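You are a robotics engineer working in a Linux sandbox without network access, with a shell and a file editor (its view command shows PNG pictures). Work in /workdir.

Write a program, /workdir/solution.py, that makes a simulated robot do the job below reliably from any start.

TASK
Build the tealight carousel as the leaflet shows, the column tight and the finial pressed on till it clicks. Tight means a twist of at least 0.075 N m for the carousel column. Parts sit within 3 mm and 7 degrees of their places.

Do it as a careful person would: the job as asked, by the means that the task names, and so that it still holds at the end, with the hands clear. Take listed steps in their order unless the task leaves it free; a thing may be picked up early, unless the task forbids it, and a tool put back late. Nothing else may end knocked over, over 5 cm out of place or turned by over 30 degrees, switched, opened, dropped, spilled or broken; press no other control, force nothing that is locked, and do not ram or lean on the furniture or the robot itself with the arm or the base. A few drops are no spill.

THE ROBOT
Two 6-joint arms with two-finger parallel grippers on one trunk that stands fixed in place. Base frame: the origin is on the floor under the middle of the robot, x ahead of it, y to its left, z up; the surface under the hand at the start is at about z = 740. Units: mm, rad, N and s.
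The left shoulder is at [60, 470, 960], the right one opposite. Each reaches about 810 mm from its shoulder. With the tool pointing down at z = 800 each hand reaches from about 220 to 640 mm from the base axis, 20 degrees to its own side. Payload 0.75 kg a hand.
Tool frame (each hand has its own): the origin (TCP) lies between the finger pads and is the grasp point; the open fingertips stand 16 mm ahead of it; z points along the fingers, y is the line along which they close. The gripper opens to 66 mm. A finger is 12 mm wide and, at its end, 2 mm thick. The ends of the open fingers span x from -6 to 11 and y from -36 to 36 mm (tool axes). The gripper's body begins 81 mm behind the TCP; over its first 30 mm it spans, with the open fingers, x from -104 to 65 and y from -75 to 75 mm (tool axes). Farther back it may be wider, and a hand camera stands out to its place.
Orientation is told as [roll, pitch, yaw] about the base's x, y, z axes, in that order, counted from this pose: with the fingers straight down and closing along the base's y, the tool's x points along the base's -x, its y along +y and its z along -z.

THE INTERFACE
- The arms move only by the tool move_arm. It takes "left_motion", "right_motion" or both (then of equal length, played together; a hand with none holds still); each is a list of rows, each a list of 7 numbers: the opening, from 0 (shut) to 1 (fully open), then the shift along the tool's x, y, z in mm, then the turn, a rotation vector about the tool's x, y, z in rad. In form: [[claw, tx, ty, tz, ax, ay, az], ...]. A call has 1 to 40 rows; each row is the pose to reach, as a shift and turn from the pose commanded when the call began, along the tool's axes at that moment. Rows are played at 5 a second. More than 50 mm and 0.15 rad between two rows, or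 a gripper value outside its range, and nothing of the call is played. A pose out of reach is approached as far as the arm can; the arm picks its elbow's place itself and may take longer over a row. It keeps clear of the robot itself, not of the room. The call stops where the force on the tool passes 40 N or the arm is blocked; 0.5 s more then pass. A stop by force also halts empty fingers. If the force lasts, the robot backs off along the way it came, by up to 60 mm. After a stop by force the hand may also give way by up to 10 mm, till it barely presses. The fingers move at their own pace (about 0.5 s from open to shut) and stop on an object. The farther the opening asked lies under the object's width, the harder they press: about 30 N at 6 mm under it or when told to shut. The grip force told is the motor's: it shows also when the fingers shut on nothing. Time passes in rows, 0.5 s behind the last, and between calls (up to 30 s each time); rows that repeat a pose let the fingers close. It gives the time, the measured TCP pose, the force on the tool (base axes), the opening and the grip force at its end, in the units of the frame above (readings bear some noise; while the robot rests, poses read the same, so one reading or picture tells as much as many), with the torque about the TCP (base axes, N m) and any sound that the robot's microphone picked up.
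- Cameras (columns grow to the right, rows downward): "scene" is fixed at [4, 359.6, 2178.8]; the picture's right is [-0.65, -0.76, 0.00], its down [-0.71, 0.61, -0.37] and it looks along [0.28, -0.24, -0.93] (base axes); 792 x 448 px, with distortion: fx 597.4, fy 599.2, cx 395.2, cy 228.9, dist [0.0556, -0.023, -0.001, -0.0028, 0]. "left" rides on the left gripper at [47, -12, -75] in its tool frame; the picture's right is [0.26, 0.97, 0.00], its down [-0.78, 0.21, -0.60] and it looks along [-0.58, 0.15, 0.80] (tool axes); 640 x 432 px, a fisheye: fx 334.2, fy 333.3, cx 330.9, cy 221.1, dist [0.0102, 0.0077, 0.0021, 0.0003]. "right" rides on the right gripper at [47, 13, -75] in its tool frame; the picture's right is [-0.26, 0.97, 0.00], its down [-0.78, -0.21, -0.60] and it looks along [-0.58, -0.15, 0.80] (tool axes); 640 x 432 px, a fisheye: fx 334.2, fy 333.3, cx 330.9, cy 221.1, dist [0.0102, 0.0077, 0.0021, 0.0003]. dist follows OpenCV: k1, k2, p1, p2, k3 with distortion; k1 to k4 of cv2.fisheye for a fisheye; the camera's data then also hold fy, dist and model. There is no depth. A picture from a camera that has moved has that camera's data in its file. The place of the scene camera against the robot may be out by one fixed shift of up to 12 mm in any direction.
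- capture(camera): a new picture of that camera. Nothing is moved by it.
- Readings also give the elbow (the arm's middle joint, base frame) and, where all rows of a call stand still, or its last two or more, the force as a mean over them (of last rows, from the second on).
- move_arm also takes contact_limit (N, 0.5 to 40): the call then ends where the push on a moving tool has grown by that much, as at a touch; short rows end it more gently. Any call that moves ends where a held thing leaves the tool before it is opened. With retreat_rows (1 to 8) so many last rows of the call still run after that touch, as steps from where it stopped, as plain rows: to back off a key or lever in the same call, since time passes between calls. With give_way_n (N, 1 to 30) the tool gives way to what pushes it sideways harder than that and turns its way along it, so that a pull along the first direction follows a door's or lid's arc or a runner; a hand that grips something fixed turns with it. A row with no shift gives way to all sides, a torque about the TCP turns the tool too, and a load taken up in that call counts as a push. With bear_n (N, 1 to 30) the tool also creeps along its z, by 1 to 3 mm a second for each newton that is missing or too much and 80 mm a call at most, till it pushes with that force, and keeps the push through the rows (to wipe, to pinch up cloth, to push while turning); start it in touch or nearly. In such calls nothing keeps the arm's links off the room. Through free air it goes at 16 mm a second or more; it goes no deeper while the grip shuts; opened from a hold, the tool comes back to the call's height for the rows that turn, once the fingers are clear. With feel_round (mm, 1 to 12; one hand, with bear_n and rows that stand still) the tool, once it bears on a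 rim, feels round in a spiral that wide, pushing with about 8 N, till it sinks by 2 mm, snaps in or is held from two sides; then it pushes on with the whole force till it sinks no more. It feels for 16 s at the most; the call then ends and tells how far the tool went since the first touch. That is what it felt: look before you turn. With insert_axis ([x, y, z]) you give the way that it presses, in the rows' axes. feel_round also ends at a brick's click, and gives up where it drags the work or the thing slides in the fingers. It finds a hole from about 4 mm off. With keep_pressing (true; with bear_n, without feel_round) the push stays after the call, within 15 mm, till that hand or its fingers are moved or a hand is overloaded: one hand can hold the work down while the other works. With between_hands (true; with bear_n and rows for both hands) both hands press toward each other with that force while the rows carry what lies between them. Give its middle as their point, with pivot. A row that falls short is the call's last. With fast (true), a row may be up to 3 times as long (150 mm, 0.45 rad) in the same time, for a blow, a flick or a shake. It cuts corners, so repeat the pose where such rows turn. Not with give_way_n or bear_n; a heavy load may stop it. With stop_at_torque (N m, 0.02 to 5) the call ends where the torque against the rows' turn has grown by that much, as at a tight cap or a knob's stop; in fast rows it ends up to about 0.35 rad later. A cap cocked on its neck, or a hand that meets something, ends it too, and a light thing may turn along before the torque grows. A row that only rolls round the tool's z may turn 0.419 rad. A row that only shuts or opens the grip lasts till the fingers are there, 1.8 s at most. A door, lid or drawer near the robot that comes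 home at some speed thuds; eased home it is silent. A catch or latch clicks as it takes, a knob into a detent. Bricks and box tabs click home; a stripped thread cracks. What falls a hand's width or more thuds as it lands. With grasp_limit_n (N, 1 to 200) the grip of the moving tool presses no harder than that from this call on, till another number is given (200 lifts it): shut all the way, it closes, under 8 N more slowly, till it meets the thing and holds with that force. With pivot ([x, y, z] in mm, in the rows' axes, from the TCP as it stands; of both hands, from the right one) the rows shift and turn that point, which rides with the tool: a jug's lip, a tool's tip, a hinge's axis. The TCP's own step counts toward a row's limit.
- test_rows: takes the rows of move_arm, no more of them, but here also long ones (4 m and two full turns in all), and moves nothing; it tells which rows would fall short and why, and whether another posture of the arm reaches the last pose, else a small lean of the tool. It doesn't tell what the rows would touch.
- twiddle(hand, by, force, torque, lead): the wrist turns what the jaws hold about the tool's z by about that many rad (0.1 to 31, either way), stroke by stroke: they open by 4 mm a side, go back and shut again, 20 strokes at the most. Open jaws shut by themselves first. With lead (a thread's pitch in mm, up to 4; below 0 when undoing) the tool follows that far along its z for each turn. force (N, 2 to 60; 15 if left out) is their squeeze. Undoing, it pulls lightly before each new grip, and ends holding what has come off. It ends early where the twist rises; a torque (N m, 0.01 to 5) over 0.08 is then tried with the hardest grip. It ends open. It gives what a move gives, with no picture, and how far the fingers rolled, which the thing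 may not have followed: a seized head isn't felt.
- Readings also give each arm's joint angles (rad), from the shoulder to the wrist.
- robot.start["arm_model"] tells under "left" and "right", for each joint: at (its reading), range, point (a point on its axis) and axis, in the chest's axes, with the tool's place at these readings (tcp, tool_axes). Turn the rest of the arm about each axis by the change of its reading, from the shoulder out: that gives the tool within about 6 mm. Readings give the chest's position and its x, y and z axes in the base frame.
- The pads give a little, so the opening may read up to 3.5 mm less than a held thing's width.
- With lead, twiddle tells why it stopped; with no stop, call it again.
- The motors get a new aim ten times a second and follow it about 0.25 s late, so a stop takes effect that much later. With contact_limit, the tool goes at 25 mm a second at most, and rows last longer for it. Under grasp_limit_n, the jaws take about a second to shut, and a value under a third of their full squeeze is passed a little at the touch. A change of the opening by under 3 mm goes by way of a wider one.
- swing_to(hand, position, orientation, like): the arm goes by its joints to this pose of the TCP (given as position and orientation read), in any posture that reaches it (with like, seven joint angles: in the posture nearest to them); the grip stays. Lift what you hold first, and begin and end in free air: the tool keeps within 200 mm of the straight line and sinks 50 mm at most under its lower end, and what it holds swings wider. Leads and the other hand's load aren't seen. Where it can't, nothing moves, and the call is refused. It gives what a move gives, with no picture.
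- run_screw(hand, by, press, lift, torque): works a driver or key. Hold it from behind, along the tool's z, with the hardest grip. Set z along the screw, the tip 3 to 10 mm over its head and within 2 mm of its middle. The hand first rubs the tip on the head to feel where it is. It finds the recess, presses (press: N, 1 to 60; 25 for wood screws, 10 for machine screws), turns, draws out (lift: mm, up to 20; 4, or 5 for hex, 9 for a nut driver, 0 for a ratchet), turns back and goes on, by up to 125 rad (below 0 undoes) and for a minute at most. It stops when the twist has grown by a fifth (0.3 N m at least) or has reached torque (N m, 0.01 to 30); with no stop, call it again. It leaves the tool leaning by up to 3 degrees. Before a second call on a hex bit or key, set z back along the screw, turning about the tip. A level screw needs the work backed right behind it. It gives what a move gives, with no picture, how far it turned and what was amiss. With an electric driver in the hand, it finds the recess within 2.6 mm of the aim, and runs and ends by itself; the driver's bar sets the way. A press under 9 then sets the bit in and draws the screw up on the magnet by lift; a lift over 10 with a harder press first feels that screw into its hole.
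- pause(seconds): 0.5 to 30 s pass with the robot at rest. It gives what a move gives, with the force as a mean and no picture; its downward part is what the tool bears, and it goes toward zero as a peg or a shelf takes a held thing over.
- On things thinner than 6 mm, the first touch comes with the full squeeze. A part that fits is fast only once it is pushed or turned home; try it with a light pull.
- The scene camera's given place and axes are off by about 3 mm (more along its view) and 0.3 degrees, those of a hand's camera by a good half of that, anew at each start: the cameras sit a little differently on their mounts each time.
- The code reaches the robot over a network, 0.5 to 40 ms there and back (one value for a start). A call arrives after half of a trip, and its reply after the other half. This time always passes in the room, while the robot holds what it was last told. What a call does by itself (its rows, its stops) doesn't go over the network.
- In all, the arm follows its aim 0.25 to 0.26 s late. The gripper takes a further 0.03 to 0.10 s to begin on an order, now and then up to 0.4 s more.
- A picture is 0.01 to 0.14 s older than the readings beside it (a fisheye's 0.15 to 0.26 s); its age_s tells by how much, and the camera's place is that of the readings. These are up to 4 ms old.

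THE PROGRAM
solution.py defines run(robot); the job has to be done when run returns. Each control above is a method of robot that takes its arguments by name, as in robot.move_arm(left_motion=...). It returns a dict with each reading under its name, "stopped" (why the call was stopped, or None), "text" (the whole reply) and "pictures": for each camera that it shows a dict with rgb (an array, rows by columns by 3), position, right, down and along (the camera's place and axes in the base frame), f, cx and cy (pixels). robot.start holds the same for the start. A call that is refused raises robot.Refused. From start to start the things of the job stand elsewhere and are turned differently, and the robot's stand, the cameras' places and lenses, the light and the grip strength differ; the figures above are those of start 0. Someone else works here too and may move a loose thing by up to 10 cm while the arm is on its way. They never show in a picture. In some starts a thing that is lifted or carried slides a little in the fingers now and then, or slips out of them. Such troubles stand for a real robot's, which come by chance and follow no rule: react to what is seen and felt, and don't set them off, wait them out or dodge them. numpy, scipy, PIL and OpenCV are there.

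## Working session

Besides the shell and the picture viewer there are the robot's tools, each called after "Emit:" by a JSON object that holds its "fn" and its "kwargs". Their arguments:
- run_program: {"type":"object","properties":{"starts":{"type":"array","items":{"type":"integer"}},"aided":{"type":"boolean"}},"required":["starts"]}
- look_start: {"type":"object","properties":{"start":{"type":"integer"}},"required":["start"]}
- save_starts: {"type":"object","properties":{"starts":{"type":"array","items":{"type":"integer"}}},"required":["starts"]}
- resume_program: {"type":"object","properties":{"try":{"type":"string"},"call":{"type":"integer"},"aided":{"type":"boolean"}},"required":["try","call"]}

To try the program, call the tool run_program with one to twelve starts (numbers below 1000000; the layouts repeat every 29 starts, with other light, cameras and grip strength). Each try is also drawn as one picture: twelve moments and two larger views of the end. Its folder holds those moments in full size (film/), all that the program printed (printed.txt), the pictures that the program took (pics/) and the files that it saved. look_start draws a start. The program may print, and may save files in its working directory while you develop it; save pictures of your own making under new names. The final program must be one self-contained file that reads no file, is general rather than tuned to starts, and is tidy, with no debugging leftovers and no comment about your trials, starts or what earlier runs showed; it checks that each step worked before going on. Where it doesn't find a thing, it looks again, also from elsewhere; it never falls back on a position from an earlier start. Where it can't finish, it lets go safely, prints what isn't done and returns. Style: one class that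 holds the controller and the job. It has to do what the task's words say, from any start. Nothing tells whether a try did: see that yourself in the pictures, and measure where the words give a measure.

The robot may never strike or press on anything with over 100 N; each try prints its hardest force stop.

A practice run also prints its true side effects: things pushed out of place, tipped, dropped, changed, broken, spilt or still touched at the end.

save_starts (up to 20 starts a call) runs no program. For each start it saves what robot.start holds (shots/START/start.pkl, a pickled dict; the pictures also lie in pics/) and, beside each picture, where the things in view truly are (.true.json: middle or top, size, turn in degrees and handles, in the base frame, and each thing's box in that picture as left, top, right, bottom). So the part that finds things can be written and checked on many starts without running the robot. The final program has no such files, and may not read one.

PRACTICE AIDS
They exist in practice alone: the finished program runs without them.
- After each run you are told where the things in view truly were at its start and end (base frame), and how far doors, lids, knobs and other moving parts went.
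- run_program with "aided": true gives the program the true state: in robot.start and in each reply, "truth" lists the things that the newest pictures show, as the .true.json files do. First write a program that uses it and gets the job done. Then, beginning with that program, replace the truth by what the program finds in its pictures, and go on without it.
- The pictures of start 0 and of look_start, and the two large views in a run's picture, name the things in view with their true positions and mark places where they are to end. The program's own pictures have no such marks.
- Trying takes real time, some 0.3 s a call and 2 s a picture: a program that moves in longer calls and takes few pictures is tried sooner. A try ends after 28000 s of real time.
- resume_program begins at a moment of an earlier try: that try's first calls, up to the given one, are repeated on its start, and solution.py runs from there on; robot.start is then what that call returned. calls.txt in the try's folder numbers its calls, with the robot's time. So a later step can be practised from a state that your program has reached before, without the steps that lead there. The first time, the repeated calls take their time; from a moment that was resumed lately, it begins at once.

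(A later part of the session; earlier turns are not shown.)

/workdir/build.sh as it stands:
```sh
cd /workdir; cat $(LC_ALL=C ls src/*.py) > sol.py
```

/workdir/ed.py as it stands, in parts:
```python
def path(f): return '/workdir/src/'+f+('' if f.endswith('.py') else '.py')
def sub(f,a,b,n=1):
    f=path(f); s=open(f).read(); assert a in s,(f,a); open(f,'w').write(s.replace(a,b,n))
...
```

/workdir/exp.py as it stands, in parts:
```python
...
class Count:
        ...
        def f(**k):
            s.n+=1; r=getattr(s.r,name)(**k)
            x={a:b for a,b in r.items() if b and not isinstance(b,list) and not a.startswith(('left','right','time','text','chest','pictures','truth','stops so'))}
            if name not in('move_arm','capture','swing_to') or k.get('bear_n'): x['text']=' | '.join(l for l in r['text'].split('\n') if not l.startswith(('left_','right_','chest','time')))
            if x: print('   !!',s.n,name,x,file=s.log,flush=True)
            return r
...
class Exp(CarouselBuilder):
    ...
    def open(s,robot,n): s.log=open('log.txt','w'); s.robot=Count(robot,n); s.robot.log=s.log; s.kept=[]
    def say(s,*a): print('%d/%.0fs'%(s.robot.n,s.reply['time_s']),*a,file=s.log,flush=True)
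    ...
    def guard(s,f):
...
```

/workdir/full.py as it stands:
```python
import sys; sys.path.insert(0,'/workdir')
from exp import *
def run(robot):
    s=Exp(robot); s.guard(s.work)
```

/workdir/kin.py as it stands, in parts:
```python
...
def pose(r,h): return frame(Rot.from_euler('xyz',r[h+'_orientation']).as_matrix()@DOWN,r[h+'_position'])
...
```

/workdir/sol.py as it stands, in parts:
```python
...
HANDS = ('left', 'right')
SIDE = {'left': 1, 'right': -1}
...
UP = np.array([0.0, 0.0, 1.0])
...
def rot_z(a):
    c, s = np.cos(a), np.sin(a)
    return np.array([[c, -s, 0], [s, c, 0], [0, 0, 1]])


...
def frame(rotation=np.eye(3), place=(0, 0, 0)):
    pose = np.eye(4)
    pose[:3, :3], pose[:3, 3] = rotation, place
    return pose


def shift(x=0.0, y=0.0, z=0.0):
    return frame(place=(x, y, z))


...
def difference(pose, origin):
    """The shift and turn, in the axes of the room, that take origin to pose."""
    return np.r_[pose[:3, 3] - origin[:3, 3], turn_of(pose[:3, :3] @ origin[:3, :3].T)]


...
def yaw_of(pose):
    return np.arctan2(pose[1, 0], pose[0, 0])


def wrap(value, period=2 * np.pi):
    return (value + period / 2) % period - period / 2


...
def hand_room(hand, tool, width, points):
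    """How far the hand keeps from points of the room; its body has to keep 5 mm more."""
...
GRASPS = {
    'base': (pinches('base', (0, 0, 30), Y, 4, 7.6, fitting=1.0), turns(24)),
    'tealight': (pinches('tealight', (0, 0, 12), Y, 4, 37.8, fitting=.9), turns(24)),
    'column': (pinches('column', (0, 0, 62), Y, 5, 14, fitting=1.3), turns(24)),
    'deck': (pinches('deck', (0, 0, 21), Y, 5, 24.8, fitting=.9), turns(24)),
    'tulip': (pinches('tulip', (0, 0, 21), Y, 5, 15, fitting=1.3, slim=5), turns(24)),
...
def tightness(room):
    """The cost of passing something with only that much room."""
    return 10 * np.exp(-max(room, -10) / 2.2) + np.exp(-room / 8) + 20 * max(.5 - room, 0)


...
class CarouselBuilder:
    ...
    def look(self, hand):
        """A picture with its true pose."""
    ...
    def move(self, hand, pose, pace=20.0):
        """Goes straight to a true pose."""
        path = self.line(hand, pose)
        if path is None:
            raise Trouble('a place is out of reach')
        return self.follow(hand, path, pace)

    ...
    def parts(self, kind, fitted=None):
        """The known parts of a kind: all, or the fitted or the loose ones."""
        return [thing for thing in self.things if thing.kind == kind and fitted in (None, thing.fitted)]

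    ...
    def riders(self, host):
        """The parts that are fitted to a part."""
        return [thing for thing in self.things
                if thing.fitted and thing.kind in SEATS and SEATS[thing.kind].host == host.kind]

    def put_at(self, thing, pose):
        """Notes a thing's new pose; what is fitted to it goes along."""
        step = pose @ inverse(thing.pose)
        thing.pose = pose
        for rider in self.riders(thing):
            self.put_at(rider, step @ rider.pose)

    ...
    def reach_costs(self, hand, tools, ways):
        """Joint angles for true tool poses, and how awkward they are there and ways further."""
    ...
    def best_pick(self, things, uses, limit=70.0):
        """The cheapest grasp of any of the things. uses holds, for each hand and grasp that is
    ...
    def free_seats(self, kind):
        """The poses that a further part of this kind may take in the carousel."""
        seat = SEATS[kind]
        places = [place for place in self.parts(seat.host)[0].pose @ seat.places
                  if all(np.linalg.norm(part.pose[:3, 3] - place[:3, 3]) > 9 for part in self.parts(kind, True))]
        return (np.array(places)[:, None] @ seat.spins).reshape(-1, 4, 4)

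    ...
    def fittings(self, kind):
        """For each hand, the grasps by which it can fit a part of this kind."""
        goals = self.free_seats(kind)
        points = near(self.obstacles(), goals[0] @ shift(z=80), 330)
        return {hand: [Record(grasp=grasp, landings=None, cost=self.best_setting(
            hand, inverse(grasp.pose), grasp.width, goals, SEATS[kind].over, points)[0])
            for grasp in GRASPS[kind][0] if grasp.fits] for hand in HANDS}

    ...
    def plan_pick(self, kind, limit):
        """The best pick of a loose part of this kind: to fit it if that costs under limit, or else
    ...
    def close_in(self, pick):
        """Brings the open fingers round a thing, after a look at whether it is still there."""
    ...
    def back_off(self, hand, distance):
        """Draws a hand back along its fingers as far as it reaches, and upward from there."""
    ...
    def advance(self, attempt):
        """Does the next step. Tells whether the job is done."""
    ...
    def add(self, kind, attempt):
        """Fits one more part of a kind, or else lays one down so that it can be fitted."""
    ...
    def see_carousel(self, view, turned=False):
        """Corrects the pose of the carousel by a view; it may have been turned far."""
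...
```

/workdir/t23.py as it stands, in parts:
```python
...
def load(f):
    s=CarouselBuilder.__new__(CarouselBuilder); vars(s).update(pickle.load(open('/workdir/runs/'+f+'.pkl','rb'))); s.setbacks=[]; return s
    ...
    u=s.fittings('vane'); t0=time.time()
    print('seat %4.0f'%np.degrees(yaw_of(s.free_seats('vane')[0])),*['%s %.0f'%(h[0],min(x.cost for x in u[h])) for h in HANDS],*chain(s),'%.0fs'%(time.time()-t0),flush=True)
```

```bash
cd /workdir && cat exp.py; cat chk.sh; cat lg.sh; cat ed.py; grep -c "" runs/043_start1040/log.txt; grep -n "STEP\|step" runs/043_start1040/log.txt | head -40
```

```text
import sys; sys.path.insert(0,'.')
import importlib.util,shutil,os,pickle,time,traceback
shutil.copy('/workdir/sol.py','sol.py')
import sol
from sol import *
sys.path.append('/workdir')
from kin import dump_views
import vw
np.set_printoptions(precision=1,suppress=True,linewidth=170)
D=np.array([1,1,1,57.3,57.3,57.3])
class Count:
    def __init__(s,robot,n=0): s.r=robot; s.n=n; s.start=robot.start; s.Refused=robot.Refused; s.log=None
    def __getattr__(s,name):
        def f(**k):
            s.n+=1; r=getattr(s.r,name)(**k)
            x={a:b for a,b in r.items() if b and not isinstance(b,list) and not a.startswith(('left','right','time','text','chest','pictures','truth','stops so'))}
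            if name not in('move_arm','capture','swing_to') or k.get('bear_n'): x['text']=' | '.join(l for l in r['text'].split('\n') if not l.startswith(('left_','right_','chest','time')))
            if x: print('   !!',s.n,name,x,file=s.log,flush=True)
            return r
        return f
class Exp(CarouselBuilder):
    n=0; nm=0
    def __init__(s,robot):
        s.open(robot,0); super().__init__(s.robot)
    def open(s,robot,n): s.log=open('log.txt','w'); s.robot=Count(robot,n); s.robot.log=s.log; s.kept=[]
    def say(s,*a): print('%d/%.0fs'%(s.robot.n,s.reply['time_s']),*a,file=s.log,flush=True)
    def shot(s,v,tag,*pairs,P=None,half=45):
        im,pr=vw.aimed(v,carry(v.tool,[8,0,22]) if P is None else P,half,360)
        for k,(sh,p) in enumerate(pairs):
            for u in pr(carry(p,sh.points[visible_edges(v,sh,p,[q for q in pairs if q[0] is not sh])])): cv2.circle(im,(int(u[0]*16),int(u[1]*16)),10,[(0,0,255),(255,0,0),(0,255,0)][k%3],-1,cv2.LINE_AA,4)
        cv2.putText(im,'%d %s'%(s.n,tag),(3,14),0,.5,(255,255,0)); cv2.imwrite('o%03d.jpg'%s.n,im[:,:,::-1]); s.n+=1; return '[o%d]'%(s.n-1)
    def mark(s,name):
        s.say('MARK m%d'%s.nm,name); s.nm+=1
        pickle.dump(dict({k:v for k,v in vars(s).items() if k not in('robot','reply','log','kept')},calls0=s.robot.n),open('m%d.pkl'%(s.nm-1),'wb'))
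    @classmethod
    def load(c,robot,f):
        s=c.__new__(c); d=pickle.load(open('/workdir/runs/'+f+'.pkl','rb')); s.open(robot,d['calls0']); s.clicked=False; vars(s).update(d); [vars(a).setdefault('seen_at',np.inf) for a in s.arms.values()]; s.n=0; s.take(robot.start); [setattr(t,'pose',frame(axes_from(*t.pose[:3,:3].T),t.pose[:3,3])) for t in s.things]; return s
    def look(s,h):
        v=super().look(h); s.last=None; v.call=s.robot.n
        if not v.on_grid: s.say('  (off grid)')
        dump_views([v],'v%04d.pkl'%s.robot.n,mat=s.mat,things=s.things,arms=s.arms); return v
    def survey(s,earlier=()):
        V=super().survey(earlier); s.say('survey',''.join('x' if v.on_grid else '.' for v in V))
        if not os.path.exists('survey.pkl'): dump_views(V,'survey.pkl',mat=s.mat,arms=None)
        return V
    def find(s,kind,views,centre=None,radius=None,fallen=False):
        r=super().find(kind,views,centre,radius,fallen)
        if centre is not None or not r or r.trust<.6:
            s.say(' find',kind,len(views),r and '%.2f %s %s'%(r.trust,r.pose[:3,3].round(),Rotation.from_matrix(r.pose[:3,:3]).as_euler('xyz',True).round()),r and s.shot(s.views_of(views,r.pose[:3,3])[0],'find',(SHAPES[kind],r.pose),P=carry(r.pose,SHAPES[kind].middle),half=max(SHAPES[kind].radius*1.2,35)))
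        return r
    def spy(s,f,*a):
        seen=[]; j=sol.judge
        def g(*a,**k): seen.append(j(*a,**k)); return seen[-1]
        sol.judge=g
        try: return f(*a),seen
        finally: sol.judge=j
    def confirm(s,t,v,*a):
        p=t.pose; ok,seen=s.spy(super().confirm,t,v,*a); r=max(seen,key=lambda r:r.trust); sh=SHAPES[t.kind]; held=s.arms[v.hand].load
        o=s.shot(v,t.kind,(sh,r.pose),*([(SHAPES[held.kind],v.tool@s.arms[v.hand].grip)] if held else []),P=None if held and t.kind!='base' else carry(r.pose,sh.middle),half=max(sh.radius*1.2,35) if not held or t.kind=='base' else 45)
        s.say('  see',t.kind,'' if ok else 'NO',difference(r.pose,p)*D,'t%.2f a%.2f s%.2f n%d'%(r.trust,r.agreement,r.share,r.count),o); return ok
    def confirm_load(s,h,v):
        a=s.arms[h]; g=a.grip; ok,seen=s.spy(super().confirm_load,h,v); r=max(seen,key=lambda r:r.trust)
        s.say('  grip','' if ok else 'NO',difference(a.grip,g)*D,'t%.2f a%.2f s%.2f n%d w%.1f'%(r.trust,r.agreement,r.share,r.count,a.width),len(seen),s.shot(v,'held',(SHAPES[a.load.kind],v.tool@a.grip if ok else r.pose),half=60 if a.load.kind in('vane','column','deck') else 40)); return ok
    def see_rotor(s,t,v):
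        p=t.pose; r=super().see_rotor(t,v); a=difference(t.pose,p)[5]*57.3
        if abs(a)>3: s.say('  turned',t.kind,'%.0f'%a)
        return r
    def check_seat(s,t,V,*a):
        if not V: s.say('  SIDE LOOK',t.kind); return super().check_seat(t,V,*a)
        r=judge(t.kind,t.pose,V,s.screens(t),SEATED); sh=SHAPES[t.kind]
        s.say('  SEAT',t.kind,difference(r.pose,t.pose)*D,'t%.2f a%.2f s%.2f n%d'%(r.trust,r.agreement,r.share,r.count),s.shot(V[-1],'seat',(sh,r.pose),P=carry(r.pose,sh.middle),half=max(sh.radius*1.2,35)))
        return super().check_seat(t,V,*a)
    def close_in(s,p):
        s.say('PICK',p.thing.kind,p.hand,'lean %.0f w%.0f cost %.1f open %.0f'%(np.degrees(np.arccos(np.clip(-p.grasp.pose[2,2],-1,1))),p.grasp.width,getattr(p,'cost',0),p.opening),p.thing.pose[:3,3].round(),'roll %.0f'%np.degrees(np.arctan2(p.thing.pose[2,1],p.thing.pose[2,2])),'relay' if getattr(getattr(p,'use',0),'landings',None) else '')
        super().close_in(p); s.say('  at',difference(s.tool(p.hand),p.thing.pose@p.held_at)*D)
    def settle(s,h,pose,point,axis,*a):
        n=s.robot.n; r=super().settle(h,pose,point,axis,*a); al,sd=s.miss(h,pose,point,axis); s.say('   settle',s.robot.n-n,'%.1f %.1f'%(al,np.linalg.norm(sd)),'turn',(difference(pose,s.tool(h))*D)[3:],'trim',s.arms[h].trim[3:5]*1000); return r
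    def press_down(s,*a):
        s.trace=[]; r=super().press_down(*a); s.say('  pressed left %.1f'%r,' '.join(s.trace)); s.trace=None; return r
    def creep(s,h,pose,point,axis,ahead,*a,**k):
        r=super().creep(h,pose,point,axis,ahead,*a,**k)
        if getattr(s,'trace',None) is not None: al,sd=s.miss(h,pose,point,axis); s.trace.append('%.1f(%.1f;%.0f)'%(al,np.linalg.norm(sd),s.leaning(h)))
        return r
    def play(s,h,aims):
        r=super().play(h,aims); a=s.arms[h]
        with open('play.txt','a') as f: print(s.robot.n,h[0],int(r),len(aims),*['%.4f'%x for x in (*a.q,*(a.aim-a.q))],*['%.1f'%x for x in (*s.tool(h)[:3,3],*a.force,a.width)],file=f)
        return r
    def inspect(s):
        r,seen=s.spy(super().inspect); T=[t for t in s.things if t.fitted and t.kind in SEATS]
        s.say('INSPECT',' '.join('%s:t%.0f,n%d,z%.1f,r%.0f'%(t.kind[:2],100*x.trust,x.count,(x.pose-t.pose)[2,3],np.degrees(np.linalg.norm(difference(x.pose,t.pose)[3:5]))) for t,x in zip(T,seen[-len(T):]))); return r
    def advance(s,a): s.mark('%s try %d'%(s.undone()[:1],a)); return super().advance(a)
    def screw(s,h):
        r=super().screw(h); s.say('  screw',r,'q6 %.2f'%s.arms[h].q[5],s.arms[h].force); return r
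    def note(s,t): s.say('TROUBLE',repr(t))
    def lay_down(s,h,*a): s.say(' lay down'); return super().lay_down(h,*a)
    def build(s):
        try: super().build()
        except Exception: traceback.print_exc(file=s.log); raise
    def guard(s,f):
        try: f()
        except Exception: traceback.print_exc(file=s.log); print(traceback.format_exc().split('\n')[-2])
        if s.robot.start.get('truth'):
            tr={}
            for c in ('left','right','scene'): tr.update({(t['name'],round(t['centre'][0]),round(t['centre'][1])):t for t in s.robot.r.capture(camera=c)['truth']})
            pickle.dump(tr,open('truth_end.pkl','wb')); print('tilts',' '.join('%s:%s'%(t['name'].split()[-1][:3],t.get('tilt',0)) for t in tr.values() if t.get('tilt')))
        print('end',s.robot.n,'%.0fs'%s.reply['time_s'],'cpu %.0f'%time.process_time(),{k:len(s.parts(k,True)) for k in KIT if s.parts(k,True)})
for d in /workdir/runs/$1; do echo "$(basename $d): $(grep -o "TROUBLE.*\|SIDE.*\|screw [0-9.]\{3,4\}\|'stopped': '.\{70\}\|heard': '[a-z]*\|turned hub -\?[0-9][0-9]\+\|Traceback" $d/log.txt | sed "s/TROUBLE Trouble//; s/heard': '//; s/'stopped': 'stopped in//" | tr '\n' ';')"; done
# usage: lg.sh RUNGLOB [from-call] [to-call]
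for d in /workdir/runs/$1; do echo "== $d"; grep -v "settle\|  at \|see base  \|see deck  \|see hub  \|  grip  " $d/log.txt | awk -v a=${2:-0} -v b=${3:-99999} '{split($1,x,"/"); if (x[1]+0>0) c=x[1]+0; if (c>=a && c<=b) print}' | cut -c1-${W:-220}; done
def path(f): return '/workdir/src/'+f+('' if f.endswith('.py') else '.py')
def sub(f,a,b,n=1):
    f=path(f); s=open(f).read(); assert a in s,(f,a); open(f,'w').write(s.replace(a,b,n))
def cut(f,a,b,new):
    """replace from a up to (not including) b; b None = to the end"""
    f=path(f); s=open(f).read(); i=s.index(a); j=len(s) if b is None else s.index(b,i+1); open(f,'w').write(s[:i]+new+s[j:])
370
```

```bash
cd /workdir && cat > t26.py <<'E'
from t23 import *
import glob,re
for d in sorted(glob.glob('runs/04[123]_start*')):
    log=open(d+'/log.txt').read()
    for m,tr,rest in re.findall(r"MARK (m\d+) \['vane'\] try (\d+)\n((?:(?!.*MARK).*\n)*)",log):
        s=load(d[5:]+'/'+m); loose=s.parts('vane',False)
        if not loose: continue
        hands=[h for h in HANDS if any(SIDE[h]*v.pose[1,3]>0 for v in loose)]
        hub=s.parts('hub')[0]; pose=hub.pose; c=[]
        for turn in (0,.35,-.35,.7,-.7):
            s.put_at(hub,pose@frame(rot_z(turn))); u=s.fittings('vane')
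            c.append(min(x.cost for h in hands for x in u[h]))
            if c[0]<9: break
        s.put_at(hub,pose)
        P=re.findall(r'PICK vane (.*)',rest)
        if c[0]>=9: print(d[5:],m,'try',tr,'loose',len(loose),[h[0] for h in hands],'seats',[round(np.degrees(yaw_of(g))) for g in s.free_seats('vane')],np.round(c,0),P[:1],re.findall('TROUBLE.*',rest),flush=True)
E
time python3 t26.py
```

```text
real	0m33.876s
user	0m32.783s
sys	0m0.240s
```

```bash
cd /workdir && rm -rf src_044 && cp -r src src_044 && python3 - <<'E'
from ed import sub,cut
sub('d_plan','''                costs[:, i] += tightness(hand_room(hand, poses[i] @ grasp.pose, grasp.width + 14, points))
''','''                costs[:, i] += tightness(min(hand_room(hand, poses[i] @ grasp.pose @ shift(z=-back),
                                                       grasp.width + 14, points) + back / 20 for back in (0, 40)))
''')
sub('d_plan','''    def clearing_pick(self, thing, goal):''','''    def turning_pick(self):
        """If no free seat of the hub suits a hand that has a loose vane on its side: the best
        way to get a hand's fingers round a fitted vane, with the turn that makes a seat suit. Or None."""
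        hub = self.parts('hub')[0]
        hands = {hand for hand in HANDS for vane in self.parts('vane', False) if SIDE[hand] * vane.pose[1, 3] > 0}

        def cost_after(turn):
            before = hub.pose
            self.put_at(hub, before @ frame(rot_z(turn)))
            uses = self.fittings('vane')
            self.put_at(hub, before)
            return min((use.cost for hand in hands for use in uses[hand]), default=0)

        if cost_after(0) < 15:
            return None
        turn = min((.6, -.6, 1, -1), key=lambda turn: cost_after(turn) + cost_after(turn - np.sign(turn) / 5))
        step, picks = hub.pose @ frame(rot_z(turn)) @ inverse(hub.pose), []
        for vane in self.riders(hub):
            picks.append(self.best_pick([vane], {hand: [
                Record(grasp=grasp, turn=turn,
                       cost=self.reach_costs(hand, (step @ vane.pose @ grasp.pose)[None], [30 * UP])[1][0])
                for grasp in GRASPS['vane'][0] if grasp.fits] for hand in HANDS}, 20))
        return min(filter(None, picks), key=lambda pick: pick.cost, default=None)

    def clearing_pick(self, thing, goal):''')
sub('f_job','''        pick = self.plan_pick(kind, 16 + 8 * attempt)
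        if not pick:
''','''        pick = self.turning_pick() if kind == 'vane' else None
        if pick:
            self.turn_hub(pick)
        pick = self.plan_pick(kind, 16 + 8 * attempt)
        if not pick:
''')
sub('f_job','''    def see_rotors(self, view):''','''    def turn_hub(self, pick):
        """Turns the hub with the open fingers astride one of its vanes."""
        hand, hub = pick.hand, self.parts('hub')[0]
        pick.opening = min(pick.opening, pick.grasp.width + 9)
        self.close_in(pick)
        for _ in range(3):
            self.put_at(hub, hub.pose @ frame(rot_z(pick.use.turn / 3)))
            self.move(hand, pick.thing.pose @ pick.held_at, 4)
        self.back_off(hand, pick.grasp.approach)
        self.nudged_rotors.add('hub')
        self.see_rotors(self.look(hand))

    def see_rotors(self, view):''')
sub('e_hand','''        if thing.fitted:
            self.see_carousel(self.look(hand))''','''        if thing.fitted:
            self.see_rotors(self.look(hand))''')
E
sh build.sh; cat > t27.py <<'E'
from t23 import *
G=GRASPS['vane'][0]; gi={id(g):i for i,g in enumerate(G)}
for a in range(0,360,12):
    s=load(sys.argv[1]); hub=s.parts('hub')[0]; s.put_at(hub,hub.pose@frame(rot_z(np.radians(a))))
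    u=s.fittings('vane'); t0=time.time(); p=s.turning_pick()
    print('seat %4.0f'%np.degrees(yaw_of(s.free_seats('vane')[0])),*['%s %.0f'%(h[0],min(x.cost for x in u[h])) for h in HANDS],p and (p.hand,gi[id(p.grasp)],round(p.cost,1),p.use.turn,p.opening,round(np.degrees(yaw_of(p.thing.pose)))),'%.1fs'%(time.time()-t0),flush=True)
E
head -5 vw.py; python3 t27.py 041_start1019/m20
```

```text
from sol import *
import pickle
np.set_printoptions(precision=2,suppress=True,linewidth=170)
def save(f,rgb): cv2.imwrite(f,np.ascontiguousarray(rgb[:,:,::-1]))
def tile(ims,cols,f='v/a.png'):
seat    1 l 8 r 6 None 0.1s
seat   13 l 31 r 6 ('right', 25, np.float64(3.6), 1, 20.7, -167) 0.7s
seat   25 l inf r 6 ('right', 25, np.float64(3.6), 1, 20.7, -155) 0.7s
seat   37 l inf r 5 ('right', 25, np.float64(3.6), 1, 20.7, -143) 0.7s
seat   49 l 8 r 5 None 0.0s
seat   61 l 4 r 5 None 0.0s
seat   73 l 3 r 6 None 0.1s
seat   85 l 3 r 6 None 0.1s
seat   97 l 3 r 6 None 0.1s
seat  109 l 3 r 6 None 0.1s
seat  121 l 3 r 6 None 0.1s
seat  133 l 3 r 6 None 0.1s
seat  145 l 3 r 5 None 0.1s
seat  157 l 3 r 4 None 0.1s
seat  169 l 3 r 3 None 0.1s
seat -179 l 4 r 3 None 0.1s
seat -167 l 5 r 3 None 0.1s
seat -155 l inf r 3 ('right', 25, np.float64(3.6), -1, 20.7, -95) 0.8s
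seat -143 l inf r 3 ('right', 25, np.float64(3.6), -1, 20.7, -83) 0.7s
seat -131 l 124 r 3 ('right', 25, np.float64(3.8), -1, 20.7, -71) 0.7s
seat -119 l 10 r 3 None 0.0s
seat -107 l 8 r 3 None 0.1s
seat  -95 l 7 r 3 None 0.1s
seat  -83 l 7 r 3 None 0.1s
seat  -71 l 7 r 3 None 0.1s
seat  -59 l 7 r 3 None 0.1s
seat  -47 l 7 r 4 None 0.1s
seat  -35 l 7 r 5 None 0.1s
seat  -23 l 7 r 6 None 0.1s
seat  -11 l 7 r 6 None 0.1s
```

```bash
cd /workdir && python3 - <<'E'
from ed import sub,cut
sub('d_plan','''        turn = min((.6, -.6, 1, -1), key=lambda turn: cost_after(turn) + cost_after(turn - np.sign(turn) / 5))
''','''        turn = min(HUB_TURNS, key=lambda turn: cost_after(turn) + cost_after(.7 * turn) + 8 * abs(turn))
''')
sub('b4_reach','''MOST_TILT = .115''','''HUB_TURNS = (.6, -.6, 1.0, -1.0)
MOST_TILT = .115''')
E
sh build.sh; python3 t27.py 041_start1019/m20 | grep -v None; for r in 043_start1040 043_start1043 043_start1045; do grep "MARK.*vane\|MARK.*finial" runs/$r/log.txt | tr '\n' ';'; echo; done
cat > turn.py <<'E'
import sys; sys.path.insert(0,'/workdir')
from exp import *
class T(Exp):
    def turning_pick(s):
        n=len(s.parts('vane',True))
        if n<2 or n in s.__dict__.setdefault('turned',[]): return super().turning_pick()
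        s.turned.append(n); f=s.fittings; k=[0]
        def fake(kind):
            k[0]+=1; u=f(kind)
            for h in u:
                for x in u[h]: x.cost=99 if k[0]==1 else np.random.rand()*8
            return u
        s.fittings=fake
        try: p=super().turning_pick()
        finally: del s.fittings
        return p
    def turn_hub(s,p):
        hub=s.parts('hub')[0]; a=yaw_of(hub.pose); b=s.parts('base')[0].pose.copy(); super().turn_hub(p)
        s.say('HUB TURN wanted %.0f got %.0f'%(np.degrees(p.use.turn),np.degrees(wrap(yaw_of(hub.pose)-a,2*np.pi))),'base',difference(s.parts('base')[0].pose,b)*D)
def run(robot):
    s=T(robot); s.guard(s.work)
E
cp turn.py solution.py; grep -n "def wrap" -A4 sol.py
```

```text
seat   13 l 31 r 6 ('right', 25, np.float64(3.6), 1.0, 20.7, -167) 0.7s
seat   25 l inf r 6 ('right', 25, np.float64(3.6), 1.0, 20.7, -155) 0.7s
seat   37 l inf r 5 ('right', 26, np.float64(3.5), 0.6, 20.7, -143) 0.8s
seat -155 l inf r 3 ('right', 26, np.float64(3.5), -0.6, 20.7, -95) 0.7s
seat -143 l inf r 3 ('right', 25, np.float64(3.6), -0.6, 20.7, -83) 0.7s
seat -131 l 124 r 3 ('right', 25, np.float64(3.8), -1.0, 20.7, -71) 0.7s
512/743s MARK m13 ['vane'] try 0;533/808s MARK m14 ['vane'] try 1;555/871s MARK m15 ['vane'] try 2;588/916s MARK m16 ['vane'] try 0;620/960s MARK m17 ['vane'] try 0;650/1002s MARK m18 ['vane'] try 0;682/1052s MARK m19 ['vane'] try 0;689/1085s MARK m20 ['vane'] try 1;720/1128s MARK m21 ['vane'] try 0;745/1189s MARK m22 ['vane'] try 1;775/1227s MARK m23 ['finial'] try 0;
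440/636s MARK m12 ['vane'] try 0;472/686s MARK m13 ['vane'] try 0;504/732s MARK m14 ['vane'] try 0;534/778s MARK m15 ['vane'] try 0;566/821s MARK m16 ['vane'] try 0;588/878s MARK m17 ['vane'] try 1;620/926s MARK m18 ['vane'] try 0;642/991s MARK m19 ['vane'] try 1;672/1030s MARK m20 ['finial'] try 0;
524/788s MARK m12 ['vane'] try 0;548/855s MARK m13 ['vane'] try 1;551/863s MARK m14 ['vane'] try 2;580/905s MARK m15 ['vane'] try 0;611/948s MARK m16 ['vane'] try 0;644/991s MARK m17 ['vane'] try 0;679/1038s MARK m18 ['vane'] try 0;698/1088s MARK m19 ['vane'] try 1;728/1127s MARK m20 ['vane'] try 0;753/1187s MARK m21 ['vane'] try 1;783/1227s MARK m22 ['finial'] try 0;
117:def wrap(value, period=2 * np.pi):
118-    return (value + period / 2) % period - period / 2
119-
120-
121-def axes_from(right, down, along):
```

Emit:
{"fn": "run_program", "kwargs": {"starts": [2005,1040,1043]}}

```text
start 2005: the program ran to its end; ended at 1389 s after 871 calls; force stops 0; side effects: none; picture: runs/045_start2005/film.png
truly, at the start (base frame, mm): beeswax tealight middle [343.0, 144.0, 756.0], turned 105.0 degrees; beeswax tealight middle [405.0, -14.0, 756.0], turned 103.0 degrees; beeswax tealight middle [358.0, -288.0, 756.0], turned 81.0 degrees; beeswax tealight middle [341.0, 219.0, 756.0], turned -142.0 degrees; carousel base middle [573.0, -14.0, 764.0], turned 173.0 degrees; green deck middle [707.0, 309.0, 758.0], turned -12.0 degrees; wooden tulip middle [406.0, -393.0, 759.0], turned 168.0 degrees; wooden tulip middle [713.0, -371.0, 759.0], turned -118.0 degrees; wooden tulip middle [362.0, -366.0, 767.0], turned 102.0 degrees; vane hub middle [661.0, -256.0, 758.0], turned -3.0 degrees; card vane middle [463.0, 422.0, 750.0], turned 6.0 degrees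; card vane middle [477.0, 278.0, 760.0], turned 102.0 degrees; card vane middle [575.0, 434.0, 750.0], turned 22.0 degrees; card vane middle [618.0, -445.0, 747.0], turned -122.0 degrees; card vane middle [488.0, -203.0, 761.0], turned 152.0 degrees; card vane middle [529.0, -345.0, 755.0], turned -110.0 degrees
truly, at the end (base frame, mm): beeswax tealight middle [374.0, 28.0, 778.0], turned -13.0 degrees; beeswax tealight middle [348.0, -59.0, 778.0], turned 88.0 degrees; beeswax tealight middle [434.0, -85.0, 778.0], turned -11.0 degrees; beeswax tealight middle [461.0, 1.0, 778.0], turned -76.0 degrees; carousel base middle [404.0, -28.0, 764.0], turned 163.0 degrees; green deck middle [404.0, -29.0, 827.0], turned -29.0 degrees; wooden tulip middle [381.0, -43.0, 837.0], turned 108.0 degrees; wooden tulip middle [404.0, -2.0, 837.0], turned -26.0 degrees; wooden tulip middle [428.0, -42.0, 837.0], turned 120.0 degrees; vane hub middle [404.0, -28.0, 870.0], turned 61.0 degrees; card vane middle [433.0, 24.0, 881.0], turned 61.0 degrees; card vane middle [373.0, 23.0, 881.0], turned 121.0 degrees; card vane middle [464.0, -27.0, 881.0], turned 1.0 degrees; card vane middle [344.0, -29.0, 881.0], turned -179.0 degrees; card vane middle [375.0, -81.0, 881.0], turned -119.0 degrees; card vane middle [435.0, -80.0, 881.0], turned -59.0 degrees
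The carousel is built.
end 871 1389s cpu 199 {'base': 1, 'tealight': 4, 'column': 1, 'deck': 1, 'tulip': 3, 'hub': 1, 'vane': 6, 'finial': 1}

start 1040: the program ran to its end; ended at 1486 s after 890 calls; force stops 0; side effects: none; picture: runs/045_start1040/film.png
truly, at the start (base frame, mm): beeswax tealight middle [309.0, -107.0, 756.0], turned 18.0 degrees; beeswax tealight middle [343.0, 107.0, 756.0], turned 9.0 degrees; beeswax tealight middle [315.0, -1.0, 756.0], turned 80.0 degrees; beeswax tealight middle [510.0, -280.0, 756.0], turned 176.0 degrees; carousel base middle [484.0, 0.0, 764.0], turned -90.0 degrees; green deck middle [487.0, 246.0, 761.0], turned 159.0 degrees; wooden tulip middle [335.0, -330.0, 767.0], turned 118.0 degrees; wooden tulip middle [620.0, -23.0, 767.0], turned -31.0 degrees; wooden tulip middle [640.0, -265.0, 759.0], turned -175.0 degrees; vane hub middle [491.0, -364.0, 758.0], turned -167.0 degrees; card vane middle [424.0, 398.0, 751.0], turned 144.0 degrees; card vane middle [307.0, 191.0, 760.0], turned 8.0 degrees; card vane middle [478.0, 129.0, 762.0], turned 177.0 degrees; card vane middle [290.0, -213.0, 753.0], turned -124.0 degrees; card vane middle [453.0, -192.0, 762.0], turned 68.0 degrees; card vane middle [629.0, -389.0, 751.0], turned -79.0 degrees
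truly, at the end (base frame, mm): beeswax tealight middle [330.0, -51.0, 778.0], turned 23.0 degrees; beeswax tealight middle [335.0, 38.0, 778.0], turned 38.0 degrees; beeswax tealight middle [426.0, 32.0, 778.0], turned 92.0 degrees; beeswax tealight middle [419.0, -58.0, 778.0], turned 172.0 degrees; carousel base middle [377.0, -11.0, 764.0], turned -94.0 degrees; green deck middle [377.0, -10.0, 827.0], turned 58.0 degrees; wooden tulip middle [390.0, -34.0, 837.0], turned -144.0 degrees; wooden tulip middle [392.0, 13.0, 837.0], turned 0.0 degrees; wooden tulip middle [351.0, -10.0, 837.0], turned 167.0 degrees; vane hub middle [377.0, -11.0, 870.0], turned -160.0 degrees; card vane middle [387.0, 48.0, 881.0], turned 80.0 degrees; card vane middle [367.0, -70.0, 881.0], turned -100.0 degrees; card vane middle [433.0, 10.0, 881.0], turned 20.0 degrees; card vane middle [331.0, 28.0, 881.0], turned 140.0 degrees; card vane middle [321.0, -31.0, 881.0], turned -160.0 degrees; card vane middle [423.0, -49.0, 881.0], turned -40.0 degrees
The carousel is built.
end 890 1486s cpu 241 {'base': 1, 'tealight': 4, 'column': 1, 'deck': 1, 'tulip': 3, 'hub': 1, 'vane': 6, 'finial': 1}

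start 1043: the program ran to its end; ended at 1293 s after 806 calls; force stops 0; side effects: none; picture: runs/045_start1043/film.png
truly, at the start (base frame, mm): beeswax tealight middle [603.0, -110.0, 756.0], turned -48.0 degrees; beeswax tealight middle [273.0, -99.0, 755.0], turned -141.0 degrees; beeswax tealight middle [280.0, -281.0, 756.0], turned -55.0 degrees; beeswax tealight middle [295.0, -196.0, 756.0], turned -125.0 degrees; carousel base middle [465.0, -86.0, 764.0], turned -6.0 degrees; green deck middle [557.0, 313.0, 758.0], turned -62.0 degrees; wooden tulip middle [318.0, -436.0, 767.0], turned 178.0 degrees; wooden tulip middle [638.0, -443.0, 759.0], turned 73.0 degrees; wooden tulip middle [412.0, -470.0, 767.0], turned 164.0 degrees; vane hub middle [483.0, -494.0, 757.0], turned -57.0 degrees; card vane middle [524.0, 144.0, 762.0], turned 155.0 degrees; card vane middle [430.0, 234.0, 762.0], turned 90.0 degrees; card vane middle [287.0, 148.0, 752.0], turned -74.0 degrees; card vane middle [533.0, -340.0, 757.0], turned -153.0 degrees; card vane middle [405.0, -355.0, 769.0], turned 0.0 degrees; card vane middle [405.0, -415.0, 769.0], turned 0.0 degrees
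truly, at the end (base frame, mm): beeswax tealight middle [417.0, 12.0, 778.0], turned -30.0 degrees; beeswax tealight middle [330.0, 35.0, 778.0], turned 109.0 degrees; beeswax tealight middle [396.0, -74.0, 778.0], turned -127.0 degrees; beeswax tealight middle [308.0, -52.0, 778.0], turned -134.0 degrees; carousel base middle [363.0, -20.0, 764.0], turned -14.0 degrees; green deck middle [363.0, -20.0, 827.0], turned 148.0 degrees; wooden tulip middle [386.0, -8.0, 837.0], turned -59.0 degrees; wooden tulip middle [340.0, -6.0, 837.0], turned 59.0 degrees; wooden tulip middle [362.0, -47.0, 837.0], turned -27.0 degrees; vane hub middle [363.0, -20.0, 870.0], turned 50.0 degrees; card vane middle [422.0, -30.0, 881.0], turned -10.0 degrees; card vane middle [384.0, -76.0, 881.0], turned -70.0 degrees; card vane middle [402.0, 26.0, 881.0], turned 50.0 degrees; card vane middle [343.0, 37.0, 881.0], turned 110.0 degrees; card vane middle [304.0, -9.0, 881.0], turned 170.0 degrees; card vane middle [324.0, -65.0, 881.0], turned -130.0 degrees
The carousel is built.
end 806 1293s cpu 175 {'base': 1, 'tealight': 4, 'column': 1, 'deck': 1, 'tulip': 3, 'hub': 1, 'vane': 6, 'finial': 1}
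```

```bash
cd /workdir && cp good_044.py solution.py; sh chk.sh '045*'; grep -B7 "HUB TURN" runs/045_start2005/log.txt | cut -c1-170 | head -50; grep -h "HUB TURN" runs/045_start10*/log.txt; grep -h "MARK.*vane" runs/045_start2005/log.txt | tr '\n' ';'
```

```text
045_start1040: ('the tealight is no longer there');screw 0.31;turned hub 11;turned hub 12;('the vane is no longer there');turned hub 11;snap;
045_start1043: screw 0.32;snap;
045_start2005: screw 0.32;('the fingers do not get round the hub');turned hub 11;turned hub 11;snap;
572/836s    settle 3 -0.9 0.3 turn [-0.1 -0.2  0.2] trim [ 0.1 -0.1]
575/839s    settle 3 -0.7 0.5 turn [ 0.  -0.6  0.1] trim [-0.5  0.6]
575/839s   at [ 0.5  0.6 -0.6 -0.   0.6 -0.1]
580/850s   see base  [ 0.  0.  0. -0. -0.  0.] t0.76 a0.79 s0.79 n117 [o127]
580/850s   see deck  [ 0. -0.  0. -0. -0.  0.] t0.60 a0.70 s0.55 n97 [o128]
580/850s   see hub  [-0.   0.   0.  -0.  -0.   0.2] t0.85 a0.80 s0.94 n155 [o129]
580/850s   turned hub 11
580/850s HUB TURN wanted -34 got -23 base [-0.2  0.1  0.   0.  -0.   0. ]
--
620/906s    settle 2 -0.4 1.0 turn [ 0.3 -0.5  0.3] trim [-0.  -0.4]
624/910s    settle 4 -0.9 0.2 turn [ 0.8 -0.4  0.5] trim [-0.8 -0.7]
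624/910s   at [ 0.4  0.2 -0.9 -0.8  0.4 -0.5]
629/922s   see base  [-0.8 -0.4 -0.   0.  -0.   0. ] t0.76 a0.78 s0.82 n91 [o144]
629/922s   see deck  [ 0.   0.   0.  -0.  -0.  -0.2] t0.46 a0.83 s0.29 n84 [o145]
629/922s   see hub  [-0.   0.1  0.   0.  -0.   0.2] t0.91 a0.93 s0.94 n145 [o146]
629/922s   turned hub -9
629/922s HUB TURN wanted 34 got 26 base [-0.2 -1.2  0.   0.   0.   0. ]
--
689/1030s    settle 4 -0.9 1.7 turn [-0.4 -0.1  0.2] trim [-0.6 -0.8]
693/1035s    settle 4 -0.6 0.3 turn [ 0.3 -0.9 -0.1] trim [-0.8 -1.8]
693/1035s   at [ 0.   0.1 -0.6 -0.3  0.9  0.1]
698/1046s   see base  [ 1.8  0.4 -0.   0.   0.   0. ] t0.61 a0.64 s0.66 n74 [o165]
698/1046s   see deck  [-0.2 -0.1  0.  -0.  -0.   0.2] t0.50 a0.60 s0.46 n94 [o166]
698/1046s   see hub  [-0.1  0.1  0.  -0.  -0.   0.6] t0.73 a0.61 s0.93 n97 [o167]
698/1046s   turned hub 11
698/1046s HUB TURN wanted -34 got -23 base [ 1.6 -0.2  0.   0.  -0.   0. ]
--
758/1177s    settle 2 0.3 1.5 turn [-0.3  0.1  0.2] trim [0.  1.8]
764/1183s    settle 6 -1.4 0.3 turn [ 0.6 -0.2  0.6] trim [-0.9  1.1]
764/1183s   at [ 0.   0.5 -1.4 -0.6  0.2 -0.6]
769/1194s   see base  [-1.3 -1.   0.   0.  -0.   0. ] t0.72 a0.68 s0.84 n68 [o183]
769/1194s   see deck  [-0.  0.  0. -0. -0. -0.] t0.44 a0.81 s0.26 n80 [o184]
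769/1194s   see hub  [ 0.   0.   0.  -0.   0.  -0.1] t0.85 a0.85 s0.92 n104 [o185]
769/1194s   turned hub -9
769/1194s HUB TURN wanted 34 got 26 base [-1.8 -0.3  0.   0.   0.   0. ]
631/995s HUB TURN wanted -34 got -23 base [ 0.   0.3  0.  -0.   0.  -0. ]
674/1060s HUB TURN wanted -34 got -26 base [ 0.2  0.3  0.  -0.  -0.  -0. ]
722/1136s HUB TURN wanted -34 got -23 base [ 0.1  0.3  0.  -0.   0.  -0. ]
802/1311s HUB TURN wanted -34 got -24 base [-0.  0.  0. -0.  0. -0.]
547/808s HUB TURN wanted -34 got -26 base [-0.2 -0.   0.   0.   0.  -0. ]
594/884s HUB TURN wanted 34 got 26 base [ 0.1  0.1  0.  -0.   0.  -0. ]
640/964s HUB TURN wanted -34 got -24 base [-0.1  0.3  0.   0.   0.   0. ]
712/1104s HUB TURN wanted -34 got -27 base [ 0.2  0.   0.   0.   0.  -0. ]
501/731s MARK m13 ['vane'] try 0;533/774s MARK m14 ['vane'] try 0;565/817s MARK m15 ['vane'] try 0;615/895s MARK m16 ['vane'] try 0;650/974s MARK m17 ['vane'] try 1;682/1018s MARK m18 ['vane'] try 0;720/1120s MARK m19 ['vane'] try 1;752/1161s MARK m20 ['vane'] try 0;795/1262s MARK m21 ['vane'] try 1;
```

```bash
cd /workdir && python3 - <<'E'
from ed import sub,cut
sub('f_job','''        pick = self.turning_pick() if kind == 'vane' else None
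        if pick:
            self.turn_hub(pick)
''','''        if kind == 'vane' and attempt % 2 == 0 and (pick := self.turning_pick()):
            self.turn_hub(pick)
''')
sub('f_job','''                if self.advance(attempt):''','''                if self.advance(min(attempt, BOLDEST)):''')
sub('b4_reach','''MOST_ATTEMPTS, MOST_STEPS = 10, 90''','''# Each attempt at a step, up to the boldest, accepts tighter grasps and presses a little harder.
BOLDEST, MOST_ATTEMPTS, MOST_STEPS = 8, 14, 100''')
sub('f_job','''        pick.opening = min(pick.opening, pick.grasp.width + 9)
        self.close_in(pick)
''','''        pick.opening = min(pick.opening, pick.grasp.width + 9)
        self.setbacks.append(pick)
        self.close_in(pick)
''')
sub('b4_reach','''HUB_TURNS = (.6, -.6, 1.0, -1.0)''','''# The turns by which the hub may be set for a hand; it lags by the play between the open fingers.
HUB_TURNS, HUB_LAG = (.7, -.7, 1.1, -1.1), .17''')
sub('d_plan','''        turn = min(HUB_TURNS, key=lambda turn: cost_after(turn) + cost_after(.7 * turn) + 8 * abs(turn))
''','''        turn = min(HUB_TURNS, key=lambda turn: 8 * abs(turn) + sum(
            cost_after(turn - lag * np.sign(turn)) for lag in (0, HUB_LAG, 1.5 * HUB_LAG)))
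''')
E
sh build.sh; python3 t27.py 041_start1019/m20 | grep -v None; awk 'length>116' sol.py; cp full.py solution.py
```

```text
seat   13 l 31 r 6 ('right', 25, np.float64(3.6), 1.1, 20.7, -167) 1.5s
seat   25 l inf r 6 ('right', 25, np.float64(3.6), 1.1, 20.7, -155) 1.6s
seat   37 l inf r 5 ('right', 26, np.float64(3.5), 0.7, 20.7, -143) 1.2s
seat -155 l inf r 3 ('right', 26, np.float64(3.5), -0.7, 20.7, -95) 1.1s
seat -143 l inf r 3 ('right', 26, np.float64(3.6), -0.7, 20.7, -83) 1.4s
seat -131 l 124 r 3 ('right', 25, np.float64(3.8), -1.1, 20.7, -71) 1.4s
```

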